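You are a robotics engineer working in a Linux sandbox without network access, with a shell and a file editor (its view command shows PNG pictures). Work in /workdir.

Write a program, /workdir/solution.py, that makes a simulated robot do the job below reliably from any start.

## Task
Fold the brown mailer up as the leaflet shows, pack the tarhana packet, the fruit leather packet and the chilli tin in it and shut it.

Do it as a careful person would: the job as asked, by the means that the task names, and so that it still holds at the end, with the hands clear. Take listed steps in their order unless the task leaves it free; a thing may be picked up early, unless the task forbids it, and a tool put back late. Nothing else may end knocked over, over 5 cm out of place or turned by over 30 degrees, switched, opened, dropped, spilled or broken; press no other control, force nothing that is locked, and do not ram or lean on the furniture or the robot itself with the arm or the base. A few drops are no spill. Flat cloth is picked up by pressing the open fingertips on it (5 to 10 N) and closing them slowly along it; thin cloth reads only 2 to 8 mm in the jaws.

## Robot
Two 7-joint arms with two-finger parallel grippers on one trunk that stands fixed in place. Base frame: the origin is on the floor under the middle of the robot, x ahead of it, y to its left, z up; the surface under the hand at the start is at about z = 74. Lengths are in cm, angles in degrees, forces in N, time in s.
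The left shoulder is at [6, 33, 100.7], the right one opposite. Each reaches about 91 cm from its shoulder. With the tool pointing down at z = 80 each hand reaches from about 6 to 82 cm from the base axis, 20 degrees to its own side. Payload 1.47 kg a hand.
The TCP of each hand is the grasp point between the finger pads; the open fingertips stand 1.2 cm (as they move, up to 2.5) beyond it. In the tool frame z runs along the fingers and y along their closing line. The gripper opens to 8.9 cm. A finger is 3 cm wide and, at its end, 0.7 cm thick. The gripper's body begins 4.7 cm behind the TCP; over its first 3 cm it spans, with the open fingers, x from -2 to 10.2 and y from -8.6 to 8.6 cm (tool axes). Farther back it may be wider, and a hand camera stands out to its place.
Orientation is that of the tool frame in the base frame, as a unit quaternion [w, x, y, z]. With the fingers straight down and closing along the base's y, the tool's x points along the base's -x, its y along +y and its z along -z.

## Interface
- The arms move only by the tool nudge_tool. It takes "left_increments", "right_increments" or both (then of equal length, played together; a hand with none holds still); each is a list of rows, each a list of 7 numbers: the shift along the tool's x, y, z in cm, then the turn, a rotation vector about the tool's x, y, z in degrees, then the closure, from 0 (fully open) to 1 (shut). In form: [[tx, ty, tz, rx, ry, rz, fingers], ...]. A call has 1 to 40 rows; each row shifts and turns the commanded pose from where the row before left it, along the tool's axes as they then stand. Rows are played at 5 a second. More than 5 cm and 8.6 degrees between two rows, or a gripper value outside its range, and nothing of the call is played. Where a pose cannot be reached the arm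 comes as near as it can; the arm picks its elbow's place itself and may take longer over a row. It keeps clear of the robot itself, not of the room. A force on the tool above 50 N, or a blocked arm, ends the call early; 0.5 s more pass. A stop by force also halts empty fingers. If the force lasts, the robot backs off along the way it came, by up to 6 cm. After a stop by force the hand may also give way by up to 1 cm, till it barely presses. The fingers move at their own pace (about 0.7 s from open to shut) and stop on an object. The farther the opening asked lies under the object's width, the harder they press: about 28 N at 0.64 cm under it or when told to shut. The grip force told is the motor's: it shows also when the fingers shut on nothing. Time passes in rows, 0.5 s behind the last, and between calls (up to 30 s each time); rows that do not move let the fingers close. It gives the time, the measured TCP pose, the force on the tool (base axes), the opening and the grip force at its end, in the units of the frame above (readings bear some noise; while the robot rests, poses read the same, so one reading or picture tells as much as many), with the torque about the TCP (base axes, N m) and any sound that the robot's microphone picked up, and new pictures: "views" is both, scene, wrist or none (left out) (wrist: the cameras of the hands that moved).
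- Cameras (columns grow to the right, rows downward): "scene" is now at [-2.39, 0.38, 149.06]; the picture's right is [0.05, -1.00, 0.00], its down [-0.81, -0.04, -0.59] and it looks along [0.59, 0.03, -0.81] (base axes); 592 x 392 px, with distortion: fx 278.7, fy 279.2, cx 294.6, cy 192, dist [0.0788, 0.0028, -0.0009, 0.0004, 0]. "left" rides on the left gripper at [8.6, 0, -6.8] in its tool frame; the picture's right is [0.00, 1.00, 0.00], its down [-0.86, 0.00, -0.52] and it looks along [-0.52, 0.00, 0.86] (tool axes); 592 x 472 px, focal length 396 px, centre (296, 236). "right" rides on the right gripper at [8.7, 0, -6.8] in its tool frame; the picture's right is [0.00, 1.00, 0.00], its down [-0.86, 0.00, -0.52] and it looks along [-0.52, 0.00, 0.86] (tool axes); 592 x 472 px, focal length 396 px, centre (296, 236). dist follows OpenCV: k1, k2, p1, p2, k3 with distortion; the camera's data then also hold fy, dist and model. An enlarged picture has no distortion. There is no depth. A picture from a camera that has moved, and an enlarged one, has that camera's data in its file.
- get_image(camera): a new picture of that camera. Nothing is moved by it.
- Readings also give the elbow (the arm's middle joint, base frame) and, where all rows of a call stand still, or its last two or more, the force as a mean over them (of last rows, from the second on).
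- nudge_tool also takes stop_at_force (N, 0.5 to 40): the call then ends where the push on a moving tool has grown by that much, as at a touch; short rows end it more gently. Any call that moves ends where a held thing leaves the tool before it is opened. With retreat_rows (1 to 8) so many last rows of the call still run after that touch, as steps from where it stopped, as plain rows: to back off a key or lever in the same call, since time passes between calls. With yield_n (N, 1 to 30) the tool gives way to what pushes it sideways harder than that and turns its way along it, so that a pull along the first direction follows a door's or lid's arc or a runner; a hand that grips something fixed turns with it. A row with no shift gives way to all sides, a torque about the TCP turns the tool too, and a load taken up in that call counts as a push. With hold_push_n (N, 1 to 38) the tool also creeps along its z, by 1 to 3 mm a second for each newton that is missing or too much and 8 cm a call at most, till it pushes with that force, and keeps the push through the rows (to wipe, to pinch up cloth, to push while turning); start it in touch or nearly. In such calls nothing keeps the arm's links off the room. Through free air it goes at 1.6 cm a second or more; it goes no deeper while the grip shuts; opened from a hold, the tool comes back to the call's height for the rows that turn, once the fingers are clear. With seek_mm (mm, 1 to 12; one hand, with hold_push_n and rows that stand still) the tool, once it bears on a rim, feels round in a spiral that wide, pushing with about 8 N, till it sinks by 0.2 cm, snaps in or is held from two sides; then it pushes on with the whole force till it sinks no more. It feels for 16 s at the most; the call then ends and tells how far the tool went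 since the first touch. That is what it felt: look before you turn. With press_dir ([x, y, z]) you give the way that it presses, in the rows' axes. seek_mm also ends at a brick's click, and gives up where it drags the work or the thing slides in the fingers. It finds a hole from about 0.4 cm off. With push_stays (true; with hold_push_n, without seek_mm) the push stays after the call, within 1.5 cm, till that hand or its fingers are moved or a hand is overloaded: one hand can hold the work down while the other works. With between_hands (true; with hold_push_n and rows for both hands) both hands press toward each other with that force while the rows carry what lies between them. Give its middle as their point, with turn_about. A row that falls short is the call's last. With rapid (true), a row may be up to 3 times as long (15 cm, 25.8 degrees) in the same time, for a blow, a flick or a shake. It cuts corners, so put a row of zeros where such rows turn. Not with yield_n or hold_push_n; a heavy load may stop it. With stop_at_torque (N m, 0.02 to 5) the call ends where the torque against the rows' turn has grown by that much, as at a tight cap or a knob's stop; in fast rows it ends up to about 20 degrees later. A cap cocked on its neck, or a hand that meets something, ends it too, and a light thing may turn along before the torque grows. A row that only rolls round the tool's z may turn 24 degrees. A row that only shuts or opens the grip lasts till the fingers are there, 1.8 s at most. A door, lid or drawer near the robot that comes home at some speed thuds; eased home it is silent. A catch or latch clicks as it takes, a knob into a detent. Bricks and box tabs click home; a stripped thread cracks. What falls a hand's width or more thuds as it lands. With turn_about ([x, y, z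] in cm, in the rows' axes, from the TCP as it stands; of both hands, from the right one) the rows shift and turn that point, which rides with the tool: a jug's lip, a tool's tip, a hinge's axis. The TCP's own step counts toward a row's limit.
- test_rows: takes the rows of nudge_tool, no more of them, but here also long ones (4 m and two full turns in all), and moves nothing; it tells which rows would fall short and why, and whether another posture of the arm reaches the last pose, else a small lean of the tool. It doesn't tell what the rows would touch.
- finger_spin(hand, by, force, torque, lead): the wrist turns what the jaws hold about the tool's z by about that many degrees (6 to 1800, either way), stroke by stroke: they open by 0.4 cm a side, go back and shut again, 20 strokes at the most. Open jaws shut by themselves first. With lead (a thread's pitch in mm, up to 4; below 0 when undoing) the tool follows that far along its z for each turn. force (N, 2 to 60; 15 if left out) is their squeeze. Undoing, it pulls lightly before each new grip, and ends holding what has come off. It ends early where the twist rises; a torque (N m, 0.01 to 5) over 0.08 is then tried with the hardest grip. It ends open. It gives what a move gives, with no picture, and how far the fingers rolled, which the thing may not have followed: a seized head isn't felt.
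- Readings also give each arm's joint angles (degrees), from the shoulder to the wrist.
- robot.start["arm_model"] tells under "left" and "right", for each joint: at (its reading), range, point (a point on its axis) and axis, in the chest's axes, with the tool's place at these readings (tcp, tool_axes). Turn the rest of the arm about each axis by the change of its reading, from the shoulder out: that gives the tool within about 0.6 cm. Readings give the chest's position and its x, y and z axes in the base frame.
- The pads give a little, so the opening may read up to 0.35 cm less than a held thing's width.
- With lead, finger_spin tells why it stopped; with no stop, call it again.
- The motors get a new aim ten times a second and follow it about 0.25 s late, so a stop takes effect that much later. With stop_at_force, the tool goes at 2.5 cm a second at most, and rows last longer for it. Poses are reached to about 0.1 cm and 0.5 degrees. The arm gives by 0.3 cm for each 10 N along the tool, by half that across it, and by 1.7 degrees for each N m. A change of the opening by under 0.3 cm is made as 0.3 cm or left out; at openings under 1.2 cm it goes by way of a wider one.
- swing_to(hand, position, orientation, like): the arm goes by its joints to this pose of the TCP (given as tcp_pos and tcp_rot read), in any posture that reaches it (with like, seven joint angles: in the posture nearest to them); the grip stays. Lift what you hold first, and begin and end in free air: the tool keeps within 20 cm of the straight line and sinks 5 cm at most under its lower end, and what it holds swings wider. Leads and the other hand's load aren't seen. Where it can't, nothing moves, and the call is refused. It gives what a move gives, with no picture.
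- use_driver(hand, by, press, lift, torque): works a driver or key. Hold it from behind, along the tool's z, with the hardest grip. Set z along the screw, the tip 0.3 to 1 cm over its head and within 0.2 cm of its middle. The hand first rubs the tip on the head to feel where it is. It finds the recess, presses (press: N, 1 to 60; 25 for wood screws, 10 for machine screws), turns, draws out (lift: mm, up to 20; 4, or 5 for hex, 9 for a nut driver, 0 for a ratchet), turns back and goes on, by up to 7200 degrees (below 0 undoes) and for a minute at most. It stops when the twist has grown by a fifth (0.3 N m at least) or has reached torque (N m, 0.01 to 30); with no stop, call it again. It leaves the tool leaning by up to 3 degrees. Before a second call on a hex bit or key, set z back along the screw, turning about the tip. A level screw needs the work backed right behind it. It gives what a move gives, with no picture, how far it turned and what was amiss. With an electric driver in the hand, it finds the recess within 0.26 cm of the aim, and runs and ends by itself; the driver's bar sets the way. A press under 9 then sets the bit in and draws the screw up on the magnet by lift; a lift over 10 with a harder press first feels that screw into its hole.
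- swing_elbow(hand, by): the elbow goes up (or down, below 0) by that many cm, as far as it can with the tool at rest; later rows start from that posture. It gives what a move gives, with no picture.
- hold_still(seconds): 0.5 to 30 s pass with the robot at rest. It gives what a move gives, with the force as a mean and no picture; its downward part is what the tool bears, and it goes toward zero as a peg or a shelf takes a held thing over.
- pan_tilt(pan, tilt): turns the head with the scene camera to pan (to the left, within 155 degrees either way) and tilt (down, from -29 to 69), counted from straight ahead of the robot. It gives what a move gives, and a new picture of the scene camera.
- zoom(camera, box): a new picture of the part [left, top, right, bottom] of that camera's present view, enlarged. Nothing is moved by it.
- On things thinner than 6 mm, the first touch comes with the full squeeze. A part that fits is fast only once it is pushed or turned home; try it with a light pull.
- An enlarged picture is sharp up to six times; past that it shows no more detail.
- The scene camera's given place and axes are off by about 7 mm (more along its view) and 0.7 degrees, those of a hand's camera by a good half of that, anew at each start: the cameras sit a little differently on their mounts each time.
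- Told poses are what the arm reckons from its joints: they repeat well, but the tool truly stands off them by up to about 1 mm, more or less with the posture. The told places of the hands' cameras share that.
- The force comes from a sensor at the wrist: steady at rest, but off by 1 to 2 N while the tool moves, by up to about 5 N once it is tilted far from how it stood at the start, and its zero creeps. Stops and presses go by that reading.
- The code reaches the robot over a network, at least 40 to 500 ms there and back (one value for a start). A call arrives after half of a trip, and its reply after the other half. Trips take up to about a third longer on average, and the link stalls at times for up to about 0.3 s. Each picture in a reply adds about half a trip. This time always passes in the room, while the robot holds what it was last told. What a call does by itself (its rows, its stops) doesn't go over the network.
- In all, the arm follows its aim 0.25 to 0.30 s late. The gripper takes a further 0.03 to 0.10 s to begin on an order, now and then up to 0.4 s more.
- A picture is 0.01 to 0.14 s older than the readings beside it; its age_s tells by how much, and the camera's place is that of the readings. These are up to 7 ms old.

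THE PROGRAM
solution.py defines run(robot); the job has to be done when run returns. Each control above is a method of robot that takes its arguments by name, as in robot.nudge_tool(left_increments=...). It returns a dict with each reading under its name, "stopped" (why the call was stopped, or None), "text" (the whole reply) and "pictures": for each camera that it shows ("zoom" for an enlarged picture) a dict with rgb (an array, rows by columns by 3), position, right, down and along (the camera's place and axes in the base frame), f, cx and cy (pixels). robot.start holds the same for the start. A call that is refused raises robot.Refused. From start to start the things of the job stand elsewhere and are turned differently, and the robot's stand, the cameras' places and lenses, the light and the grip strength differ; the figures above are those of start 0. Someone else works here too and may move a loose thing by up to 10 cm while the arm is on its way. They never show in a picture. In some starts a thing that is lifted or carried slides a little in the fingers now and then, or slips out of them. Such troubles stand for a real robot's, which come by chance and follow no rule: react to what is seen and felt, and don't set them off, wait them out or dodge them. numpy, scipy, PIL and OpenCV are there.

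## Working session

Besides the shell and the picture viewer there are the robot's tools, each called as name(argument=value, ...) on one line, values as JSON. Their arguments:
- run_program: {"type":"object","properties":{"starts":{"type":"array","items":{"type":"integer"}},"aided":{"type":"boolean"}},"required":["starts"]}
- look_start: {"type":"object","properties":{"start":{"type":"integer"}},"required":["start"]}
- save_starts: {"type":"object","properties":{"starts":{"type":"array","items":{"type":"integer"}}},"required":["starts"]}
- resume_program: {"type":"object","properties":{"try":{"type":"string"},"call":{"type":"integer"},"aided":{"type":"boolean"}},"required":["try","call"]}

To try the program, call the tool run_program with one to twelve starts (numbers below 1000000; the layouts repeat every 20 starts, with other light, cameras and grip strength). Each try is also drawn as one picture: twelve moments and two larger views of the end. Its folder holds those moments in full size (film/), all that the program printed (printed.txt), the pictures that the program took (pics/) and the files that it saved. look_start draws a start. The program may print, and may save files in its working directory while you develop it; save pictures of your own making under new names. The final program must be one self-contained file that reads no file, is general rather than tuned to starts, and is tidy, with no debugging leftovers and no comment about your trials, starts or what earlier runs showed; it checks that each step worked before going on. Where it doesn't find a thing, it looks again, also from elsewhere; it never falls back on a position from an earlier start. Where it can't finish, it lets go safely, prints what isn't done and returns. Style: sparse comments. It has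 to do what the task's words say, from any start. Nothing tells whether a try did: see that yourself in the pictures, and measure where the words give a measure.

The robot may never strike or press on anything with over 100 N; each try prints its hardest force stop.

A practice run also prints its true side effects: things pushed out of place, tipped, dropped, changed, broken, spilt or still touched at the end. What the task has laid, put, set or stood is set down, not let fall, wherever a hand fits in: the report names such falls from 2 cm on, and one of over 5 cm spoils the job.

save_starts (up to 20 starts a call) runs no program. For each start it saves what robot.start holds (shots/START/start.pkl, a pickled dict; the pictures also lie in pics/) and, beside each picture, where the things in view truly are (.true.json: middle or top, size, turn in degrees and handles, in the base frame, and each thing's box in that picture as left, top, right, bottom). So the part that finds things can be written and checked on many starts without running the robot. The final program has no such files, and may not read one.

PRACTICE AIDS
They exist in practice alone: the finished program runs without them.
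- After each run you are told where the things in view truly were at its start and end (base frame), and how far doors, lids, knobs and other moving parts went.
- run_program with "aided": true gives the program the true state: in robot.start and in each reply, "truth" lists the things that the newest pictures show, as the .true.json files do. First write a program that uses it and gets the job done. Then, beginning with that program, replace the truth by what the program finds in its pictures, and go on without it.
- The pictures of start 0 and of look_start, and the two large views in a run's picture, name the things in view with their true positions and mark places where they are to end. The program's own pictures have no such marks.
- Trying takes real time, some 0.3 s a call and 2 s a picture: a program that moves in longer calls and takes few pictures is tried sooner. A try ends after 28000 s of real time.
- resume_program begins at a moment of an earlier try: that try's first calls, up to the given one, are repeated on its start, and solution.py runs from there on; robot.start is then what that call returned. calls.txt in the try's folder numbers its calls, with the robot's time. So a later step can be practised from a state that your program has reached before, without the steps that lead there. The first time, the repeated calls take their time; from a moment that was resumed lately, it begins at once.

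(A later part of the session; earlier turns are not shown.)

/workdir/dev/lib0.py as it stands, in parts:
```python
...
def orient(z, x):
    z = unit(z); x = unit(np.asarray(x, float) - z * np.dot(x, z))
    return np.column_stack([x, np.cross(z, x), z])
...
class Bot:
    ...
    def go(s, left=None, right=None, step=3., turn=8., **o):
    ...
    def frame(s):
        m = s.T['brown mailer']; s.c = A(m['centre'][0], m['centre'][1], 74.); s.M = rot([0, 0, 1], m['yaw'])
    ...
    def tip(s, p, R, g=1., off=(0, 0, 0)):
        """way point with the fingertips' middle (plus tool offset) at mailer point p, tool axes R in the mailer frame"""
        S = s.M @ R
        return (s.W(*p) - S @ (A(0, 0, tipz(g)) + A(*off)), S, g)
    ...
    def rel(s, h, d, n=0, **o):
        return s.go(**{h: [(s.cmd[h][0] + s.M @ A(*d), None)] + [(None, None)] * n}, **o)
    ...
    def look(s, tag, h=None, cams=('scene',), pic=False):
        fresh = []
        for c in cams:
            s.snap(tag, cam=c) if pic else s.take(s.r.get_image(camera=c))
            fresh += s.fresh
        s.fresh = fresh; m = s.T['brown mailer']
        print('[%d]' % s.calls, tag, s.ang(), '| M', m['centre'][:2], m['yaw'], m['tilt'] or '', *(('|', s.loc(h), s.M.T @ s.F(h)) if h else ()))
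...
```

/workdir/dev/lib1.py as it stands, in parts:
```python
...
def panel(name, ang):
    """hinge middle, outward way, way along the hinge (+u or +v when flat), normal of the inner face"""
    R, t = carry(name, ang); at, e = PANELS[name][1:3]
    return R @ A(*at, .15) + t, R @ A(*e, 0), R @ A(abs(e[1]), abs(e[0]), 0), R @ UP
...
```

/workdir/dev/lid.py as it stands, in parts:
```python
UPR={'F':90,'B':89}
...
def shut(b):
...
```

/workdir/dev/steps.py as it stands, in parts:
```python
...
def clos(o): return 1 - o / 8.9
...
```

```bash
cd /workdir && cat mk.sh && wc -l dev/*.py && cat dev/lib0.py
```

```text
#!/bin/bash
cd /workdir; cat "$@" > solution.py; python3 -m py_compile solution.py
   30 dev/e1.py
   34 dev/e2.py
   29 dev/e3.py
   28 dev/e4.py
   37 dev/e5.py
   23 dev/e6.py
   18 dev/e7.py
   11 dev/e8.py
    4 dev/e9.py
   22 dev/kin.py
  171 dev/lib0.py
   51 dev/lib1.py
   44 dev/lid.py
   42 dev/pack.py
  104 dev/steps.py
  648 total
import json
import numpy as np
import cv2
from PIL import Image
from scipy.spatial.transform import Rotation as Rot
np.set_printoptions(precision=2, suppress=True, linewidth=200)
A = lambda *a: np.array(a, float)
def unit(v):
    v = np.asarray(v, float); return v / np.linalg.norm(v)
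def qmat(q): return Rot.from_quat([q[1], q[2], q[3], q[0]]).as_matrix()
def mquat(R):
    x, y, z, w = Rot.from_matrix(R).as_quat(); return [w, x, y, z]
def rot(axis, deg): return Rot.from_rotvec(unit(axis) * np.radians(deg)).as_matrix()
def orient(z, x):
    z = unit(z); x = unit(np.asarray(x, float) - z * np.dot(x, z))
    return np.column_stack([x, np.cross(z, x), z])
def down(yaw):
    a = np.radians(yaw); return orient([0, 0, -1], [np.cos(a), np.sin(a), 0])
def tipz(grip):
    w = 8.9 * (1 - grip)
    y = w / 2 - 0.89
    return np.sqrt(5.5 ** 2 - y * y) - 3.0
SH = {'front wall':'F','back wall':'B','lid':'lid','tuck flap':'tuck','left front ear':'lfe','right front ear':'rfe','left back ear':'lbe','right back ear':'rbe',
      'left outer wall':'lo','left wall top':'lt','left inner wall':'li','right outer wall':'ro','right wall top':'rt','right inner wall':'ri','left lid wing':'lw','right lid wing':'rw'}
class Bot:
    def __init__(s, robot):
        s.r = robot; s.last = dict(robot.start); s.cmd = {}; s.grip = {}; s.T = {}; s.n = 0; s.calls = 0
        for h in ('left', 'right'):
            s.sync(h); s.grip[h] = float(np.clip(1 - s.last[h + '_opening'] / 8.88, 0, 1))
            if s.grip[h] > .9: s.grip[h] = 1.
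        s.take(robot.start); s.calls = 0
    def take(s, r):
        s.calls += 1
        for k_ in r:
            if 'heard' in k_ and r[k_]: print('   HEARD', repr(r[k_]))
        for k_ in r:
            if k_ not in s.last and 'mean' not in k_ and 'allow' not in k_ and k_ != 'heard': print('   NEWKEY', k_, str(r[k_])[:200])
        for l_ in r.get('text', '').split('\n'):
            if l_ and l_.split(':')[0] not in r and not l_.startswith(('truth', 'pic')): print('   LINE', l_[:240])
        s.last.update(r)
        if r.get('truth'):
            s.fresh = [t['name'] for t in r['truth']]
            for t in r['truth']: s.T[t['name']] = t
        return r
    def meas(s, h): return np.array(s.last[h + '_tcp_pos']), qmat(s.last[h + '_tcp_rot'])
    def sync(s, h): s.cmd[h] = s.meas(h)
    def F(s, h): return np.array(s.last[h + '_ft_force'])
    def dense(s, h, way, step, turn):
        p, R = s.cmd[h]; g = s.grip[h]; out = []
        for w in way:
            q = p if w[0] is None else np.asarray(w[0], float); S = R if w[1] is None else w[1]
            k = g if len(w) < 3 or w[2] is None else w[2]
            rv = Rot.from_matrix(R.T @ S).as_rotvec()
            n = max(1, int(np.ceil(max(np.linalg.norm(q - p) / step, np.degrees(np.linalg.norm(rv)) / turn) - 1e-6)))
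            for i in range(1, n + 1):
                out.append((p + (q - p) * i / n, R @ Rot.from_rotvec(rv * i / n).as_matrix(), g + (k - g) * i / n))
            p, R, g = q, S, k
        return out
    def go(s, left=None, right=None, step=3., turn=8., **o):
        P = {h: s.dense(h, w, step, turn) for h, w in (('left', left), ('right', right)) if w is not None}
        n = max(len(v) for v in P.values())
        for v in P.values(): v += [v[-1]] * (n - len(v))
        for i in range(0, n, 40):
            kw = {}
            for h, v in P.items():
                p, R = s.cmd[h]; rows = []
                for q, S, g in v[i:i + 40]:
                    rows.append([float(x) for x in (*(R.T @ (q - p)), *np.degrees(Rot.from_matrix(R.T @ S).as_rotvec()), np.clip(g, 0, 1))])
                    p, R = q, S
                kw[h + '_increments'] = rows; s.cmd[h] = (p, R); s.grip[h] = g
            r = s.take(s.r.nudge_tool(**kw, **o))
            if r['stopped'] or 'hold_push_n' in o or 'yield_n' in o:
                for h in P: s.sync(h)
            if r['stopped']: break
        return r
    def swing(s, h, p, R, like=None):
        kw = {} if like is None else {'like': list(like)}
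        r = s.take(s.r.swing_to(hand=h, position=[float(x) for x in p], orientation=[float(x) for x in mquat(R)], **kw)); s.sync(h); return r
    def ang(s):
        return ' '.join('%s=%.0f' % (k, s.T['brown mailer ' + n]['now']) + ('' if 'brown mailer ' + n in s.fresh else '?') for n, k in SH.items() if 'brown mailer ' + n in s.T and abs(s.T['brown mailer ' + n]['now']) > 2.5 and k not in getattr(s, 'hide', ()))
    def say(s, tag, h=None):
        m = s.T.get('brown mailer', {})
        t = '[%d] %.0fs %s | %s | M %s %s t%s' % (s.calls, s.last['clock'], tag, s.ang(), m.get('centre'), m.get('yaw'), m.get('tilt'))
        for k in ([h] if h else []):
            t += ' | %s p%s e%s F%s' % (k[0], s.meas(k)[0], s.meas(k)[0] - s.cmd[k][0], s.F(k))
        if s.last.get('stopped'): t += ' STOP ' + str(s.last['stopped'])[:80]
        print(t)
    def snap(s, name, at=None, half=60, cam='scene'):
        if at is None: r = s.take(s.r.get_image(camera=cam)); im = r['pictures'][cam]['rgb']
        else:
            c = s.r.start['pictures'].get('scene') if not hasattr(s, 'scam') else s.scam
            if c is None: c = s.take(s.r.get_image(camera='scene'))['pictures']['scene']
            s.scam = c
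            d = np.asarray(at) - c['position']; z = d @ c['along']
            x, y = c['cx'] + c['f'] * (d @ c['right']) / z, c['cy'] + c['f'] * (d @ c['down']) / z
            r = s.take(s.r.zoom(camera='scene', box=[int(max(0, x - half)), int(max(0, y - half * .66)), int(min(592, x + half)), int(min(392, y + half * .66))])); im = r['pictures']['zoom']['rgb']
        s.n += 1
        Image.fromarray(im).save('s%02d_%s.png' % (s.n, name)); return r
    def frame(s):
        m = s.T['brown mailer']; s.c = A(m['centre'][0], m['centre'][1], 74.); s.M = rot([0, 0, 1], m['yaw'])
    def W(s, u, v, w): return s.c + s.M @ A(u, v, w)
    def tip(s, p, R, g=1., off=(0, 0, 0)):
        """way point with the fingertips' middle (plus tool offset) at mailer point p, tool axes R in the mailer frame"""
        S = s.M @ R
        return (s.W(*p) - S @ (A(0, 0, tipz(g)) + A(*off)), S, g)
    def still(s, h, n=3): return s.go(**{h: [(None, None)] * n})
    def loc(s, h):
        p, R = s.meas(h); return s.M.T @ (p + R[:, 2] * tipz(s.grip[h]) - s.c)
    def fine(s, h, w, tol=.03, n=4, **o):
        s.go(**{h: [w]}, **o)
        for i in range(n):
            e = w[0] - s.meas(h)[0]
            if np.abs(e).max() < tol: break
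            s.go(**{h: [(s.cmd[h][0] + e, None)]})
    def rel(s, h, d, n=0, **o):
        return s.go(**{h: [(s.cmd[h][0] + s.M @ A(*d), None)] + [(None, None)] * n}, **o)
    def fk(s, h, q, frames=False):
        m = s.r.start['arm_model'][h]; R = np.eye(3); t = np.zeros(3); pts = []; axs = []
        for qi, q0, p, a in zip(q, m['at'], m['point'], m['axis']):
            p = np.array(p); a = unit(a); pts.append(R @ p + t); axs.append(R @ a)
            S = cv2.Rodrigues(a * np.radians(qi - q0))[0]; t = R @ (p - S @ p) + t; R = R @ S
        c = np.array(s.r.start['chest position'])
        return R @ np.array(m['tcp']) + t + c, R @ np.array(m['tool_axes']).T, np.array(pts) + c, np.array(axs)
    def ik(s, h, p, R, j3=0., j7=None):
        m = s.r.start['arm_model'][h]; lo, hi = np.array(m['range']).T; best = None
        for a7 in ((-120, 0, 120) if j7 is None else (j7,)):
            for a5 in (0, 60, -60):
                q = A(30, 10, j3, 115, a5, 60, a7)
                for it in range(60):
                    t, S, P, X = s.fk(h, q)
                    e = np.r_[(p - t) / 20, Rot.from_matrix(R @ S.T).as_rotvec()]
                    J = np.vstack([np.cross(X, t - P).T / 20, X.T]); J[:, 2] = 0
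                    d = J.T @ np.linalg.solve(J @ J.T + 1e-3 * np.eye(6), e)
                    q = np.clip(q + np.degrees(d) * min(1, .5 / (np.abs(d).max() + 1e-9)), lo + 2, hi - 2)
                    if np.abs(e).max() < 1e-3: break
                c = 1e4 * np.abs(e).max() + (abs(q[6]) / 175) ** 4 * 3 + (abs(q[4]) / 120) ** 2 + (q[5] < 0)
                if best is None or c < best[0]: best = (c, q, np.abs(e).max())
        return best[1] if best[2] < 2e-3 else None
    def to(s, h, w, j3=0., j7=None):
        if len(w) > 2 and w[2] is not None and abs(w[2] - s.grip[h]) > .01: s.go(**{h: [(None, None, w[2])]})
        q = s.ik(h, w[0], w[1], j3, j7)
        s.swing(h, w[0], w[1], q)
        if q is None or np.abs(q[6]) > 160: print('to', h, q, s.last[h + '_joint angles'])
    def look(s, tag, h=None, cams=('scene',), pic=False):
        fresh = []
        for c in cams:
            s.snap(tag, cam=c) if pic else s.take(s.r.get_image(camera=c))
            fresh += s.fresh
        s.fresh = fresh; m = s.T['brown mailer']
        print('[%d]' % s.calls, tag, s.ang(), '| M', m['centre'][:2], m['yaw'], m['tilt'] or '', *(('|', s.loc(h), s.M.T @ s.F(h)) if h else ()))
    def drag(s, h, c, yaw, R, at=(0, 0), g=0., press=.5):
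        s.go(**{h: [s.tip((*at, 2), R, g)]})
        s.go(**{h: [s.tip((*at, -.5), R, g)]}, step=.5, stop_at_force=3)
        s.rel(h, (0, 0, -press), 1)
        p, S = s.cmd[h]; c = A(*c, 74); Q = rot([0, 0, 1], yaw) @ s.M.T
        s.go(**{h: [(c + Q @ (p - s.c), Q @ S)]}, step=1.5, turn=5)
        s.rel(h, (0, 0, 3)); s.look('dragged'); s.frame()
    def touch(s, h, p, R, g=1., off=(0, 0, 0), f=2.5):
        s.go(**{h: [s.tip((p[0], p[1], p[2] + 1), R, g, off)]})
        s.go(**{h: [s.tip((p[0], p[1], p[2] - .6), R, g, off)]}, step=.3, stop_at_force=f)
    def pull(s, c, yaw):
        R = orient([0, 0, -1], [0, -1, 0]); U = {'left': -18.3, 'right': 18.3}
        s.go(**{h: [s.tip((u, 9, 6), R, 1)] for h, u in U.items()})
        for h, u in U.items(): s.touch(h, (u, 9, 0), R)
        c0, y0 = s.c.copy(), s.T['brown mailer']['yaw']; c = A(*c, 74); W = {h: [] for h in U}
        for t in np.linspace(0, 1, 12):
            s.c = c0 + t * (c - c0); s.M = rot([0, 0, 1], y0 + t * (yaw - y0))
            for h, u in U.items(): W[h].append(s.tip((u, 7.35, .02), R))
        s.go(**W, step=.8)
        s.go(**{h: [s.tip((u, 8, .5), R, 1), s.tip((u, 8, 12), R, 1)] for h, u in U.items()})
        s.look('pulled'); s.frame()
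```

```bash
cd /workdir && cat dev/lib1.py dev/steps.py
```

```text
# name: parent, hinge middle (u, v), outward way, length, half width
PANELS = {'F': (None, (0, -6.15), (0, -1), 5.47, 9.0), 'B': (None, (0, 6.15), (0, 1), 5.47, 9.0),
          'lid': ('B', (0, 11.64), (0, 1), 11.97, 8.19), 'tuck': ('lid', (0, 23.61), (0, 1), 4.8, 8.0)}
for k_, s_ in (('l', -1), ('r', 1)):
    PANELS.update({k_ + 'fe': ('F', (9.0 * s_, -8.95), (s_, 0), 5.7, 2.6), k_ + 'be': ('B', (9.0 * s_, 8.95), (s_, 0), 5.7, 2.6),
                   k_ + 'o': (None, (9.32 * s_, 0), (s_, 0), 5.51, 6.1), k_ + 't': (k_ + 'o', (14.83 * s_, 0), (s_, 0), .69, 6.0),
                   k_ + 'i': (k_ + 't', (15.52 * s_, 0), (s_, 0), 5.43, 5.85), k_ + 'w': ('lid', (8.19 * s_, 17.6), (s_, 0), 4.6, 5.7)})
UP = A(0, 0, 1)
def carry(name, ang):
    if name is None: return np.eye(3), np.zeros(3)
    parent, at, e = PANELS[name][:3]
    R, t = carry(parent, ang); p = A(*at, .15); S = rot(np.cross(A(*e, 0), UP), ang.get(name, 0))
    return R @ S, R @ (p - S @ p) + t
def panel(name, ang):
    """hinge middle, outward way, way along the hinge (+u or +v when flat), normal of the inner face"""
    R, t = carry(name, ang); at, e = PANELS[name][1:3]
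    return R @ A(*at, .15) + t, R @ A(*e, 0), R @ A(abs(e[1]), abs(e[0]), 0), R @ UP
def fingers(g=1.):
    """points on the fingers, from the tips' middle, tool axes"""
    o = 8.9 * (1 - g) / 2; P = []
    for h in np.r_[0, .09, np.arange(.3, 6.5, .1)]:
        x = np.interp(h, [0, .09, .3], [1.25, 1.46, 1.55]); y = np.interp(h, [0, .9, 6.5], [.45, 1.3, 4.4])
        for s in (-1, 1):
            for a in np.linspace(-x, x, 9): P += [(a, s * o, -h), (a, s * (o + y), -h)]
            for a in np.linspace(0, y, 5)[1:-1]: P += [(-x, s * (o + a), -h), (x, s * (o + a), -h)]
    return np.array(P)
_FG = {}
def bear(name, ang, R, r, t=0., g=1., key=(0, 0, 0), side=-1, gap=0., L=None, only=0):
    """place of the tips' middle so that the tool point `key` is r from the hinge, t along it, and the fingers just touch that face"""
    H, e, l, n = panel(name, ang); n = side * n
    if g not in _FG: _FG[g] = fingers(g)
    Q = (_FG[g][_FG[g][:, 1] * only >= 0] - A(*key)) @ R.T
    L = PANELS[name][3] if L is None else L
    m = (r + Q @ e < L) & (abs(t + Q @ l) < PANELS[name][4])
    d = (-Q[m] @ n).max() + .15 + gap
    return H + r * e + t * l + d * n - R @ A(*key)
def lean(al, way, x):
    """fingers down, their tips leading by al degrees along the level direction `way`"""
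    a = np.radians(al); return orient(np.sin(a) * unit(A(*way, 0)) - np.cos(a) * UP, x)
def truth(b): return {k: b.T['brown mailer ' + n]['now'] for n, k in SH.items() if 'brown mailer ' + n in b.T}
def hold(b, h, p, R, g=.15, depth=1.1):
    b.touch(h, p, R, g); b.rel(h, (0, 0, -depth), 2)
def stage(b, h, w, at=(24, -3, 26)):
    s = -1 if h == 'left' else 1
    P = b.W(at[0] * s, at[1], at[2]); p = b.cmd[h][0]
    b.go(**{h: [(A(p[0], p[1], max(p[2], P[2] - 6)) * .6 + P * .4, None, w[2]), (P, None, w[2])]}, step=4.5)
    q = b.ik(h, w[0], w[1]); q2 = b.ik(h, P, w[1], 0, None if q is None else q[6])
    b.swing(h, P, w[1], q2)
    b.go(**{h: [w]}, step=4)
    j = b.last[h + '_joint angles']
    if abs(j[6]) > 160 or j[3] > 165 or np.linalg.norm(b.meas(h)[0] - w[0]) > .5: print('stage', h, q, j, b.meas(h)[0] - w[0])
OTHER = {'left': 'right', 'right': 'left'}; SIDE = {'left': -1, 'right': 1}
def clos(o): return 1 - o / 8.9
def front(b):
    Rh = lean(40,(1,0),[-1,0,0]); Rs = lean(35,(0,1),[0,1,0])
    def at(a,**k): return b.tip(bear('F',{'F':a},Rs,4.2,3.5,key=(1.55,0,0),**k),Rs)
    p0=bear('F',{'F':0},Rs,4.2,3.5,key=(1.55,0,0))-Rs[:,0]*.9
    stage(b,'left',b.tip((-8,6,14),Rh,0))
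    stage(b,'right',b.tip(p0-Rs[:,2]*10,Rs))
    hold(b,'left',(0,6.5,1.1),Rh,0)
    b.go(right=[b.tip(p0,Rs)],step=1)
    b.go(right=[at(-4)]+[at(x) for x in np.arange(0,146,5)],step=.6); b.take(b.r.hold_still(seconds=8)); b.look('front held','right')
    b.go(right=[at(x) for x in np.arange(140,59,-10)]+[b.tip((6,-12,10),Rs),b.tip((20,-10,14),Rs)],step=2)
    b.go(left=[b.tip((-2,6.5,4),Rh,0),b.tip((-10,4,14),Rh,0)]); b.look('front free'); b.frame()
def pinch_front(b,h,a,to=None):
    s=SIDE[h]
    def at(a):
        H,e,l,n=panel('F',{'F':a}); return H+3.0*e+4.2*s*l, orient(-e-.33*s*l,[s,0,0]), e
    p,R,e=at(a)
    stage(b,h,b.tip(p+e*6,R,clos(3.5)))
    b.go(**{h:[b.tip(p+e*1.0,R,clos(3.5))]},step=2)
    b.go(**{h:[b.tip(p,R,1)]+[(None,None)]*4})
    if to: p,R,e=at(to); b.go(**{h:[b.tip(p,R,1)]})
    return p,R
def unpinch(b,h,p,R,away=True):
    b.go(**{h:[b.tip(p+A(0,0,.6),R,clos(3))]+[(None,None)]*3+[b.tip(p+A(0,-.5,7),R,clos(3))]+([b.tip(p+A(14*SIDE[h],-1,12),R,clos(3))] if away else [])})
def back(b,xc):
    a=truth(b)['F']; o=5; g=clos(o)
    R0=lean(48,(-1,0),[0,1,0]); R1=lean(75,(-1,0),[0,1,0]); k=np.sign(R0[:,1]@A(1,0,0)); key=(0,o/2*k,0)
    p,R=pinch_front(b,'left',a)
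    b.c=A(xc,b.c[1],74)
    stage(b,'right',b.tip((22,18.5,6),R0,g,key))
    b.go(left=[b.tip(p+A(0,0,8.5),R)],step=2)
    b.go(right=[b.tip((16,18.5,.6),R0,g,key),b.tip((11,18.5,.6),R0,g,key),b.tip((10.3,18.3,3),R1,g,key)],step=1.5)
    b.go(left=[b.tip(p,R)],step=2)
    unpinch(b,'left',p,R,False)
    Rh=lean(35,(1,0),[-1,0,0])
    b.go(left=[b.tip((-2,-.5,9),Rh,1)]); b.go(left=[b.tip((-2,-.5,3),Rh,1)]);b.go(left=[b.tip((-2,-.5,.1),Rh,1)],step=.4)
    def at(a):
        R=rot([1,0,0],.75*(a-12))@R1
        return b.tip(bear('rw',{'B':a},R,2.1,.9,g,key,only=k),R,g)
    for a0,a1 in ((20,30),(35,60),(65,100)):
        b.go(right=[at(x) for x in np.arange(a0,a1+1,5)]+[(None,None)]*2,step=1.2)
    b.go(right=[at(x) for x in np.arange(100,44,-5)],step=1.5); b.rel('right',(7,0,0))
    b.go(left=[b.tip((-4,-.5,8),Rh,1),b.tip((-15,-1.5,8),Rh,1)]); b.look('back up'); b.frame()
def overfold(b,tops):
    Rh=lean(35,(1,0),[-1,0,0]); R=lean(0,(0,1),[0,1,0]); key=(-1.4,0,0)
    def at(a,r):
        H,e,l,n=panel('B',{'B':a}); Q=(fingers()-A(*key))@R.T; Q=Q[r+Q@e<22.2]
        return b.tip(H+r*e-2.5*l-n*((Q@n).max()+.15),R,1,key)
    stage(b,'right',b.tip((14,24,17),R,1))
    hold(b,'left',(-13.5,-1.5,1.1),Rh,1)
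    b.go(right=[b.tip((12,26,12),R,1),b.tip((-2.5,26,12),R,1)]); b.look('behind','right')
    b.go(right=[at(a,np.interp(a,[45,90],[21,20.3])) for a in range(35,126,5)],step=2); b.look('125','right',pic=True)
    b.go(right=[at(125,12),at(128,4.6)]+[at(a,4.6) for a in (132,136,140)],step=1.5); b.look('direct','right',('scene','right'),pic=True)
    for top in tops:
        b.go(right=[at(a,4.6) for a in np.arange(140,top+1,2)],step=.3); b.take(b.r.hold_still(seconds=6)); b.look('top%d'%top,'right',('scene','right'))
        b.go(right=[at(a,4.6) for a in np.arange(top,127,-4)]+[at(125,12),at(125,20.3)]+[at(a,20.3) for a in range(120,69,-5)],step=2); b.look('free',None,('scene','right'))
        if top!=tops[-1]: b.go(right=[at(a,20.3) for a in range(75,126,5)]+[at(125,12),at(128,4.6)]+[at(a,4.6) for a in (132,136,140)],step=2)
    b.go(right=[b.tip((0,17,26),R,1),b.tip((20,10,26),R,1)])
    b.go(left=[b.tip((-14,-1.5,4),Rh,1),b.tip((-20,0,12),Rh,1)]); b.look('back free',pic=True); b.frame()
def ears(b,h,ang,top=152):
    s=SIDE[h]; R=lean(55,(-s,0),[0,1,0])
    for w,f in (('fe',1),('be',-1)):
        n=h[0]+w; e0=ang.get(n,0)
        def at(x,**k): return b.tip(bear(n,{**ang,n:x},R,np.interp(x,[60,100,125,150],[4.3,3.2,3.2,4]),.8*f,1.,(1.3*f*np.clip((90-x)/20,-1,1),0,0),**k),R)
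        p0=bear(n,ang,R,4.3,.8*f,1.,(1.3*f,0,0),gap=1.)
        if f==1: stage(b,h,b.tip(p0+A(7*s,0,5),R))
        b.go(**{h:[b.tip(p0+A(5*s,0,2),R),b.tip(p0,R)]},step=2.5)
        b.go(**{h:[at(x) for x in np.r_[np.arange(e0,top,10),top]]+[(None,None)]*2},step=1); b.look('%s%d'%(n,top),h)
        b.take(b.r.hold_still(seconds=4))
        b.go(**{h:[at(x) for x in np.arange(top,69,-10)]},step=1.5); b.rel(h,(7*s,0,2)); b.look(n+' free')
def roll(b,h,p,Rp):
    s=SIDE[h]; H=OTHER[h]; c=h[0]; o=4.5; g=clos(o); t=-2.3
    R=lean(45,(-s,0),[0,-1,0]); k=np.sign(R[:,1]@A(s,0,0)); key=(0,o/2*k,0)
    an=lambda x,y,z:{c+'o':x,c+'t':y,c+'i':z}
    def at(*a): return b.tip(bear(c+'i',an(*a),R,3.8,t,g,key,only=k),R,g)
    stage(b,h,b.tip((25*s,t,8),R,g,key))
    b.go(**{H:[b.tip(p+A(0,0,3.5),Rp)]},step=2)
    b.go(**{h:[b.tip((24*s,t,.5),R,g,key),b.tip((19.3*s,t,.5),R,g,key)]},step=1.5); b.look('inserted',h,pic=True)
    b.go(**{H:[b.tip(p,Rp)]},step=1.5); b.look('lowered',h)
    for W in ([(x,0,0) for x in range(15,46,5)],[(x,0,0) for x in range(50,91,5)],[(90,x*.6,x*.4) for x in range(10,51,10)],[(90,x*.6,x*.4) for x in range(60,111,10)]):
        b.go(**{h:[at(*a) for a in W]+[(None,None)]*2},step=1); b.look('side%d'%sum(W[-1]),h,pic=True)
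    b.go(**{h:[at(90,x*.6,x*.4) for x in range(100,49,-10)]+[at(x,30,15) for x in range(85,39,-5)]},step=1.5); b.rel(h,(4*s,0,4)); b.look('side free',pic=True)
def tuck_in(b,h):
    s=SIDE[h]; c=h[0]; t=-.8; o=6.2; g=clos(o)
    Rl=lambda al: rot([0,0,1],-s*al*.8)@lean(al,(-s,0),[0,-1,0])
    R=Rl(12); k=np.sign(R[:,1]@A(s,0,0)); key=(0,-k*o/2,0)
    an=lambda x,y,z:{c+'o':x,c+'t':y,c+'i':z}
    def at(*a): return b.tip(bear(c+'i',an(*a),R,3.9,t,g,key,only=-k),R,g)
    T=truth(b); y,z=T[c+'t'],T[c+'i']
    p0=bear(c+'i',an(T[c+'o']-12,y,z),R,3.9,t,g,key,only=-k)
    stage(b,h,b.tip(p0+A(1*s,0,7),R,g)); b.go(**{h:[b.tip(p0,R,g)]},step=2)
    b.go(**{h:[at(x,y,z) for x in np.linspace(T[c+'o']-5,89,8)]+[at(89,y+(50-y)*f,z+(45-z)*f) for f in np.linspace(0,1,6)]+[(None,None)]*2},step=1); b.look('over',h,pic=True); print(b.last[h+'_joint angles'])
    def two(a):
        top=min(a-10,98); H,e,l,n=panel(c+'i',an(90,top,a-top)); q=H+np.interp(a,[105,150],[3.9,4.9])*e-.15*n+t*l
        al=np.interp(a,[100,140],[12,0]); R=Rl(al)
        out=9.47+np.interp(a,[95,120],[1.,.1]); o=(out-s*q[0])/np.cos(np.radians(al))
        return b.tip(q,R,clos(o),(0,-k*o/2,0))
    b.go(**{h:[two(a) for a in (100,110,120,130,140,150,157)]+[(None,None)]*2},step=.4); b.look('in',h); print('   ',b.last[h+'_opening'],b.last[h+'_gripper_force'])
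    R=Rl(0)
    b.go(**{h:[b.tip((s*(9.47-max(o,1)/2),t,1.0),R,clos(o)) for o in (2.2,2.2,1.7,1.7,1.3,1.3,.95,.95,.6)]+[(None,None)]*3},step=.4); b.look('squeezed',h); print('   ',b.last[h+'_opening'],b.last[h+'_gripper_force'])
    b.go(**{h:[b.tip((8.98*s,t,1.5),R,clos(3))]+[(None,None)]*3+[b.tip((8.98*s,-1.5,8),R,clos(3)),b.tip((8.98*s,-1.5,8),R,1)]+[(None,None)]*2+[b.tip((8.98*s,-1.5,6.4),R,1)]}); b.look('open')
    b.go(**{h:[b.tip((8.98*s,-1.5,4.5),R,1)]},step=.2,stop_at_force=18); b.look('pressed',h)
    b.go(**{h:[b.tip((8.98*s,-1.5,9),R,1),b.tip((20*s,-2,14),R,1)]}); b.look('done',pic=True)
```

```bash
cd /workdir && cat dev/pack.py dev/lid.py dev/e9.py dev/kin.py
```

```text
def spin_to(b,h,p,R,turn):
    """way points to p, R that roll about the tool's z by about `turn` degrees"""
    p0,R0=b.cmd[h]; a=np.degrees(np.arctan2(R0[:,1]@R[:,0],R0[:,0]@R[:,0])); a+=360*np.round((turn-a)/360)
    rv=Rot.from_matrix((R0@rot(UP,a)).T@R).as_rotvec()
    return [(p0+(p-p0)*f,R0@rot(UP,a*f)@Rot.from_rotvec(rv*f).as_matrix()) for f in np.linspace(0,1,7)[1:]]
def goto(b,h,p,R,g=None,**o):
    q=b.ik(h,p,R); j=b.last[h+'_joint angles']
    W=spin_to(b,h,p,R,(q[6]-j[6])*b.sg)
    if g is not None: W[0]=(*W[0],g)
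    r=b.go(**{h:W},step=4.5,turn=8.4,**o)
def pack(b,h,name,width,tipw,u,push,zt):
    b.sg=SIDE[h]
    t=b.T[name]; c=A(*t['centre'][:2],74); Rp=b.M@lean(0,(0,1),[0,-1,0]); 
    g=clos(width+2.4); gg=clos(width-.25)
    def J(y):
        q=b.ik(h,c+A(0,0,5),down(y)); return 999 if q is None else abs(q[6]+75)
    y=min((t['yaw'],t['yaw']+180) if 'packet' in name else (180,150,210),key=J); R=down(y)
    z=tipw+tipz(gg)
    p=b.cmd[h][0]; b.go(**{h:[(A(p[0],p[1],max(p[2],90)),None)]})
    goto(b,h,c+A(0,0,12),R,g)
    b.go(**{h:[(c+A(0,0,z),R)]}); r=b.go(**{h:[(None,None,clos(width+.4))]*2+[(None,None,gg)]*4}); print('  grip',r[h+'_opening'],r[h+'_gripper_force'])
    r=b.go(**{h:[(c+A(0,0,z+8),R)]+[(None,None)]*3}); print('  lifted',r[h+'_opening'],r[h+'_gripper_force'],b.F(h))
    s=SIDE[h]
    goto(b,h,b.W(22*s,-1,z+8),Rp)
    b.go(**{h:[(b.W(u,.1,z+8),Rp),(b.W(u,.1,z+4),Rp)]})
    b.go(**{h:[(b.W(u,.1,z-.3),Rp)]},step=.5,stop_at_force=3); b.look('down',h); print('  ',b.T[name]['centre'],b.T[name]['yaw'],b.T[name]['tilt'],b.last['stopped'])
    go_=clos(width+.4); b.go(**{h:[(None,None,go_)]*3+[(b.W(u,.1,z+5),Rp)]},step=1.5)
    if push:
        d=np.sign(push-u); R0=b.M.T@Rp; zt=zt
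        b.go(**{h:[b.tip((u-d*(width/2+1.1),.1,5),R0,1)]+[(None,None)]*3+[b.tip((u-d*(width/2+1.1),.1,zt),R0,1)]})
        press_wall(b,'right',-1,.5)
        b.go(**{h:[b.tip((push-d*(width/2+.45),.1,zt),R0,1)]},step=.6); b.look('pushed','right'); b.rel('right',(0,0,2))
        b.go(**{h:[b.tip((push-d*(width/2+1),.1,zt),R0,1),b.tip((push-d*(width/2+1),.1,8),R0,1)]})
    b.go(**{h:[(b.W(u,-1,11),Rp),(b.W(24*s,-1,14),Rp)]},step=4); b.look('placed',pic=True)
    for n in ('tarhana packet','fruit leather packet','chilli tin'):
        t=b.T[n]; print('    ',n,b.M.T@(A(*t['centre'])-b.c),t['yaw'],t['tilt'])
def press_wall(b,h,v,d):
    s=SIDE[h]; Rh=lean(70,(-s,0),[0,-1,0]); b.touch(h,(8.65*s,v,6.2),Rh,1); b.rel(h,(0,0,-d),1)
def pack_all(b):
    stage(b,'right',b.tip((11,-1,9),lean(70,(-1,0),[0,-1,0]),1))
    pack(b,'left','tarhana packet',5.2,1.2,-1.5,-4.95,2.4); pack(b,'left','fruit leather packet',4.0,.8,2.2,5.6,1.6)
    stage(b,'right',b.tip((24,-3,20),lean(0,(0,1),[0,-1,0]),1)); pack(b,'right','chilli tin',5.2,1.6,.7,0,0)
UPR={'F':90,'B':89}
def pinch_lid(b,h,depth=1.0,al=25):
    s=SIDE[h]; H,e,l,n=panel('tuck',UPR); p=H-depth*e+2.5*s*l; R=lean(al,(-s,0),[-s,0,0]); R=rot([1,0,0],-1)@R
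    stage(b,h,b.tip(p-R[:,2]*10,R,clos(4)))
    b.go(**{h:[b.tip(p-R[:,2]*.6,R,clos(4))]},step=2); b.go(**{h:[b.tip(p,R,1)]+[(None,None)]*4}); b.look('pinched',h); print('   ',b.last[h+'_opening'])
    return p,R
def let_lid(b,h,p,R):
    b.go(**{h:[b.tip(p-R[:,2]*.4,R,clos(3))]+[(None,None)]*3+[b.tip(p-R[:,2]*10,R,clos(3)),b.tip(p-R[:,2]*10+A(14*SIDE[h],-5,0),R,clos(3))]})
def wing(b,h,top=157):
    s=SIDE[h]; n=h[0]+'w'; R=lean(60,(-s,0),[0,1,0]); f=-1
    def at(x,**k): return b.tip(bear(n,{**UPR,n:x},R,3.7,.5,1.,(1.3*f*np.clip((90-x)/20,-1,1),0,0),**k),R)
    p0=bear(n,UPR,R,3.7,.5,1.,(1.3*f,0,0),gap=1.)
    stage(b,h,b.tip(p0+A(7*s,0,3),R)); b.go(**{h:[b.tip(p0+A(4*s,0,1),R),b.tip(p0,R)]},step=2.5)
    for a0,a1 in ((0,40),(50,top)):
        b.go(**{h:[at(x) for x in np.r_[np.arange(a0,a1,10),a1]]+[(None,None)]*2},step=1); b.look('%s%d'%(n,a1),h,pic=True)
    b.take(b.r.hold_still(seconds=4))
    b.go(**{h:[at(x) for x in np.arange(top,69,-10)]},step=1.5); b.rel(h,(8*s,0,2)); b.look(n+' free',pic=True)
def flap(b,p,R):
    h='right'
    b.go(right=[b.tip(p+A(0,0,.4),R,clos(2))]+[(None,None)]*3)
    stage(b,'left',b.tip((-11,3,9),lean(70,(1,0),[0,-1,0]),1)); press_wall(b,'left',3,.7); b.look('held','left')
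    def at(a,f,r=1.6,g=1):
        H,e,l,n=panel('tuck',{**UPR,'lid':a,'tuck':f}); return b.tip(H+r*e+1.*l,orient(-e,-l),g)
    b.go(right=[at(0,0,2.2,clos(2)),at(0,0)]+[(None,None)]*4)
    for W in (range(0,51,5),range(55,111,5)):
        b.go(right=[at(-f*.4,f) for f in W]+[(None,None)]*2,step=1.5); b.look('flap',h,pic=True); print(b.last['right_joint angles'],b.meas(h)[0]-b.cmd[h][0])
    b.take(b.r.hold_still(seconds=3))
    b.go(right=[at(-44+k,110-k) for k in range(4,45,5)]+[at(0,66,2.2,clos(4))]+[(None,None)]*3+[at(0,66,7,clos(4))]); b.look('flap free',h,pic=True)
def straddle(b,a,f,pitch,r=3.4,o=None,sl=None):
    ang={**UPR,'lid':a,'tuck':f}; H,e,l,n=panel('lid',ang); R=rot([1,0,0],pitch)@lean(0,(0,1),[-1,0,0]); y=R[:,1]*np.sign(R[1,1])
    if o is None:
        Hf,ef,_,nf=panel('tuck',ang); q=Hf+r*ef-.15*nf; o=((q-H)@n+.15)/-(y@n); c=q+y*o/2
    else: c=H+sl*e-.15*n-y*o/2
    return b.tip(c+A(1,0,0),R,clos(min(o,8.9)))
def shut(b):
    h='right'; w=straddle(b,0,0,0,o=8.8,sl=9)
    b.go(right=[(w[0]+A(0,0,11)+b.M@A(0,-4,0),w[1],w[2]),(w[0]+A(0,0,9)+b.M@A(0,1,0),w[1],w[2])]); b.go(right=[(w[0]+b.M@A(0,1,0),w[1],w[2])]); b.look('straddle',h,pic=True)
    for W in (range(0,31,5),range(35,61,5)):
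        b.go(right=[straddle(b,a,0,a/3,o=8.8,sl=np.interp(a,[30,60],[9,7.5])) for a in W]+[(None,None)]*2,step=1); b.look('lid',h,pic=True)
    for W in (((61,65),(61,75),(61,85)),((62,95),(63,104),(64,108)),((67,107),(70,105),(72,104))):
        b.go(right=[straddle(b,a,f,15) for a,f in W]+[(None,None)]*2,step=.5); b.look('tuck',h,('scene','right'),pic=True); print('   ',b.last[h+'_opening'],b.last[h+'_gripper_force'])
    b.go(right=[straddle(b,72,0,5,o=8,sl=8.5)]+[straddle(b,a,0,0,o=8,sl=9) for a in (76,80,84,88)],step=.7); b.look('down',h)
    b.go(right=[straddle(b,96,0,0,o=8,sl=9)],step=.2,stop_at_force=12); b.look('home',h)
    b.rel(h,(0,0,8)); b.rel('left',(-4,0,5)); b.look('free',pic=True); b.take(b.r.hold_still(seconds=20)); b.look('20s',None,('scene','right'))
def run(robot):
    b = Bot(robot); b.hide='F B lfe rfe lbe rbe lo lt li ro rt ri'.split(); b.look('start'); b.frame()
    p,R=pinch_lid(b,'left'); wing(b,'right'); let_lid(b,'left',p,R)
    p,R=pinch_lid(b,'right'); wing(b,'left'); b.frame(); flap(b,p,R); shut(b)
import pickle,sys
exec(open('/workdir/dev/lib0.py').read())
class Fake:
    def __init__(s,n): s.start=pickle.load(open('/workdir/shots/%d/start.pkl'%n,'rb'))
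def bot(n=17): return Bot(Fake(n))
exec(open('/workdir/dev/lib1.py').read())
def track(b,h,W,j3=0.,j7=None):
    """follow way points with j3 fixed; returns joint table or None"""
    m=b.r.start['arm_model'][h]; q=b.ik(h,W[0][0],W[0][1],j3,j7); out=[]
    if q is None: return None
    b.cmd[h]=W[0][:2]
    for p,R,g in [W[0]]+b.dense(h,W,2,4):
        for it in range(30):
            t,S,P,X=b.fk(h,q); e=np.r_[(p-t)/20,Rot.from_matrix(R@S.T).as_rotvec()]
            if np.abs(e).max()<1e-3: break
            J=np.vstack([np.cross(X,t-P).T/20,X.T]); J[:,2]=0
            d=J.T@np.linalg.solve(J@J.T+1e-4*np.eye(6),e); q=q+np.degrees(d)*min(1,.3/(np.abs(d).max()+1e-9))
        else: return None
        out.append(q)
    return np.array(out)
def rep(Q): return 'unreachable' if Q is None else 'J1 %4.0f %4.0f J4 %4.0f %4.0f J5 %4.0f %4.0f J6 %4.0f %4.0f J7 %4.0f %4.0f'%tuple(x for k in (0,3,4,5,6) for x in (Q[:,k].min(),Q[:,k].max()))
def place(b,x,y=0,yaw=-90): b.c=A(x,y,74); b.M=rot([0,0,1],yaw)
```

```bash
cd /workdir && cat > dev/e10.py <<'EOF'
def run(robot):
    b = Bot(robot); b.hide='F B lfe rfe lbe rbe lo lt li ro rt ri'.split(); b.look('start'); b.frame()
    h='right'; b.grip['right']=1.
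    b.rel('left',(0,0,-.6))
    def at(a,f,r=1.6,g=1):
        H,e,l,n=panel('tuck',{**UPR,'lid':a,'tuck':f}); return b.tip(H+r*e+1.*l,orient(-e,-l),g)
    b.go(right=[at(-44+k,110-k*.68) for k in range(4,66,5)]+[(None,None)]*5); b.look('fwd',h,pic=True)
    b.go(right=[at(14,66),at(10,66,2.2,clos(4))]+[(None,None)]*3+[at(10,66,7,clos(4))]); b.look('flap free',h,pic=True)
    shut(b)
EOF
./mk.sh dev/lib0.py dev/lib1.py dev/steps.py dev/pack.py dev/lid.py dev/e10.py; tail -5 runs/040_start17/calls.txt | cut -c1-200; ls runs/040_start17
```

```text
383 670.4 s nudge_tool
384 670.4 s get_image
385 691.1 s hold_still
386 691.2 s get_image
387 691.2 s get_image
calls.txt
film
film.png
pics
printed.txt
s01_rw40.png
s02_rw157.png
s03_rw free.png
s04_lw40.png
s05_lw157.png
s06_lw free.png
s07_flap.png
s08_flap.png
s09_flap free.png
s10_straddle.png
s11_lid.png
s12_lid.png
s13_tuck.png
s14_tuck.png
s15_tuck.png
s16_tuck.png
s17_tuck.png
s18_tuck.png
s19_free.png
solution.py
```

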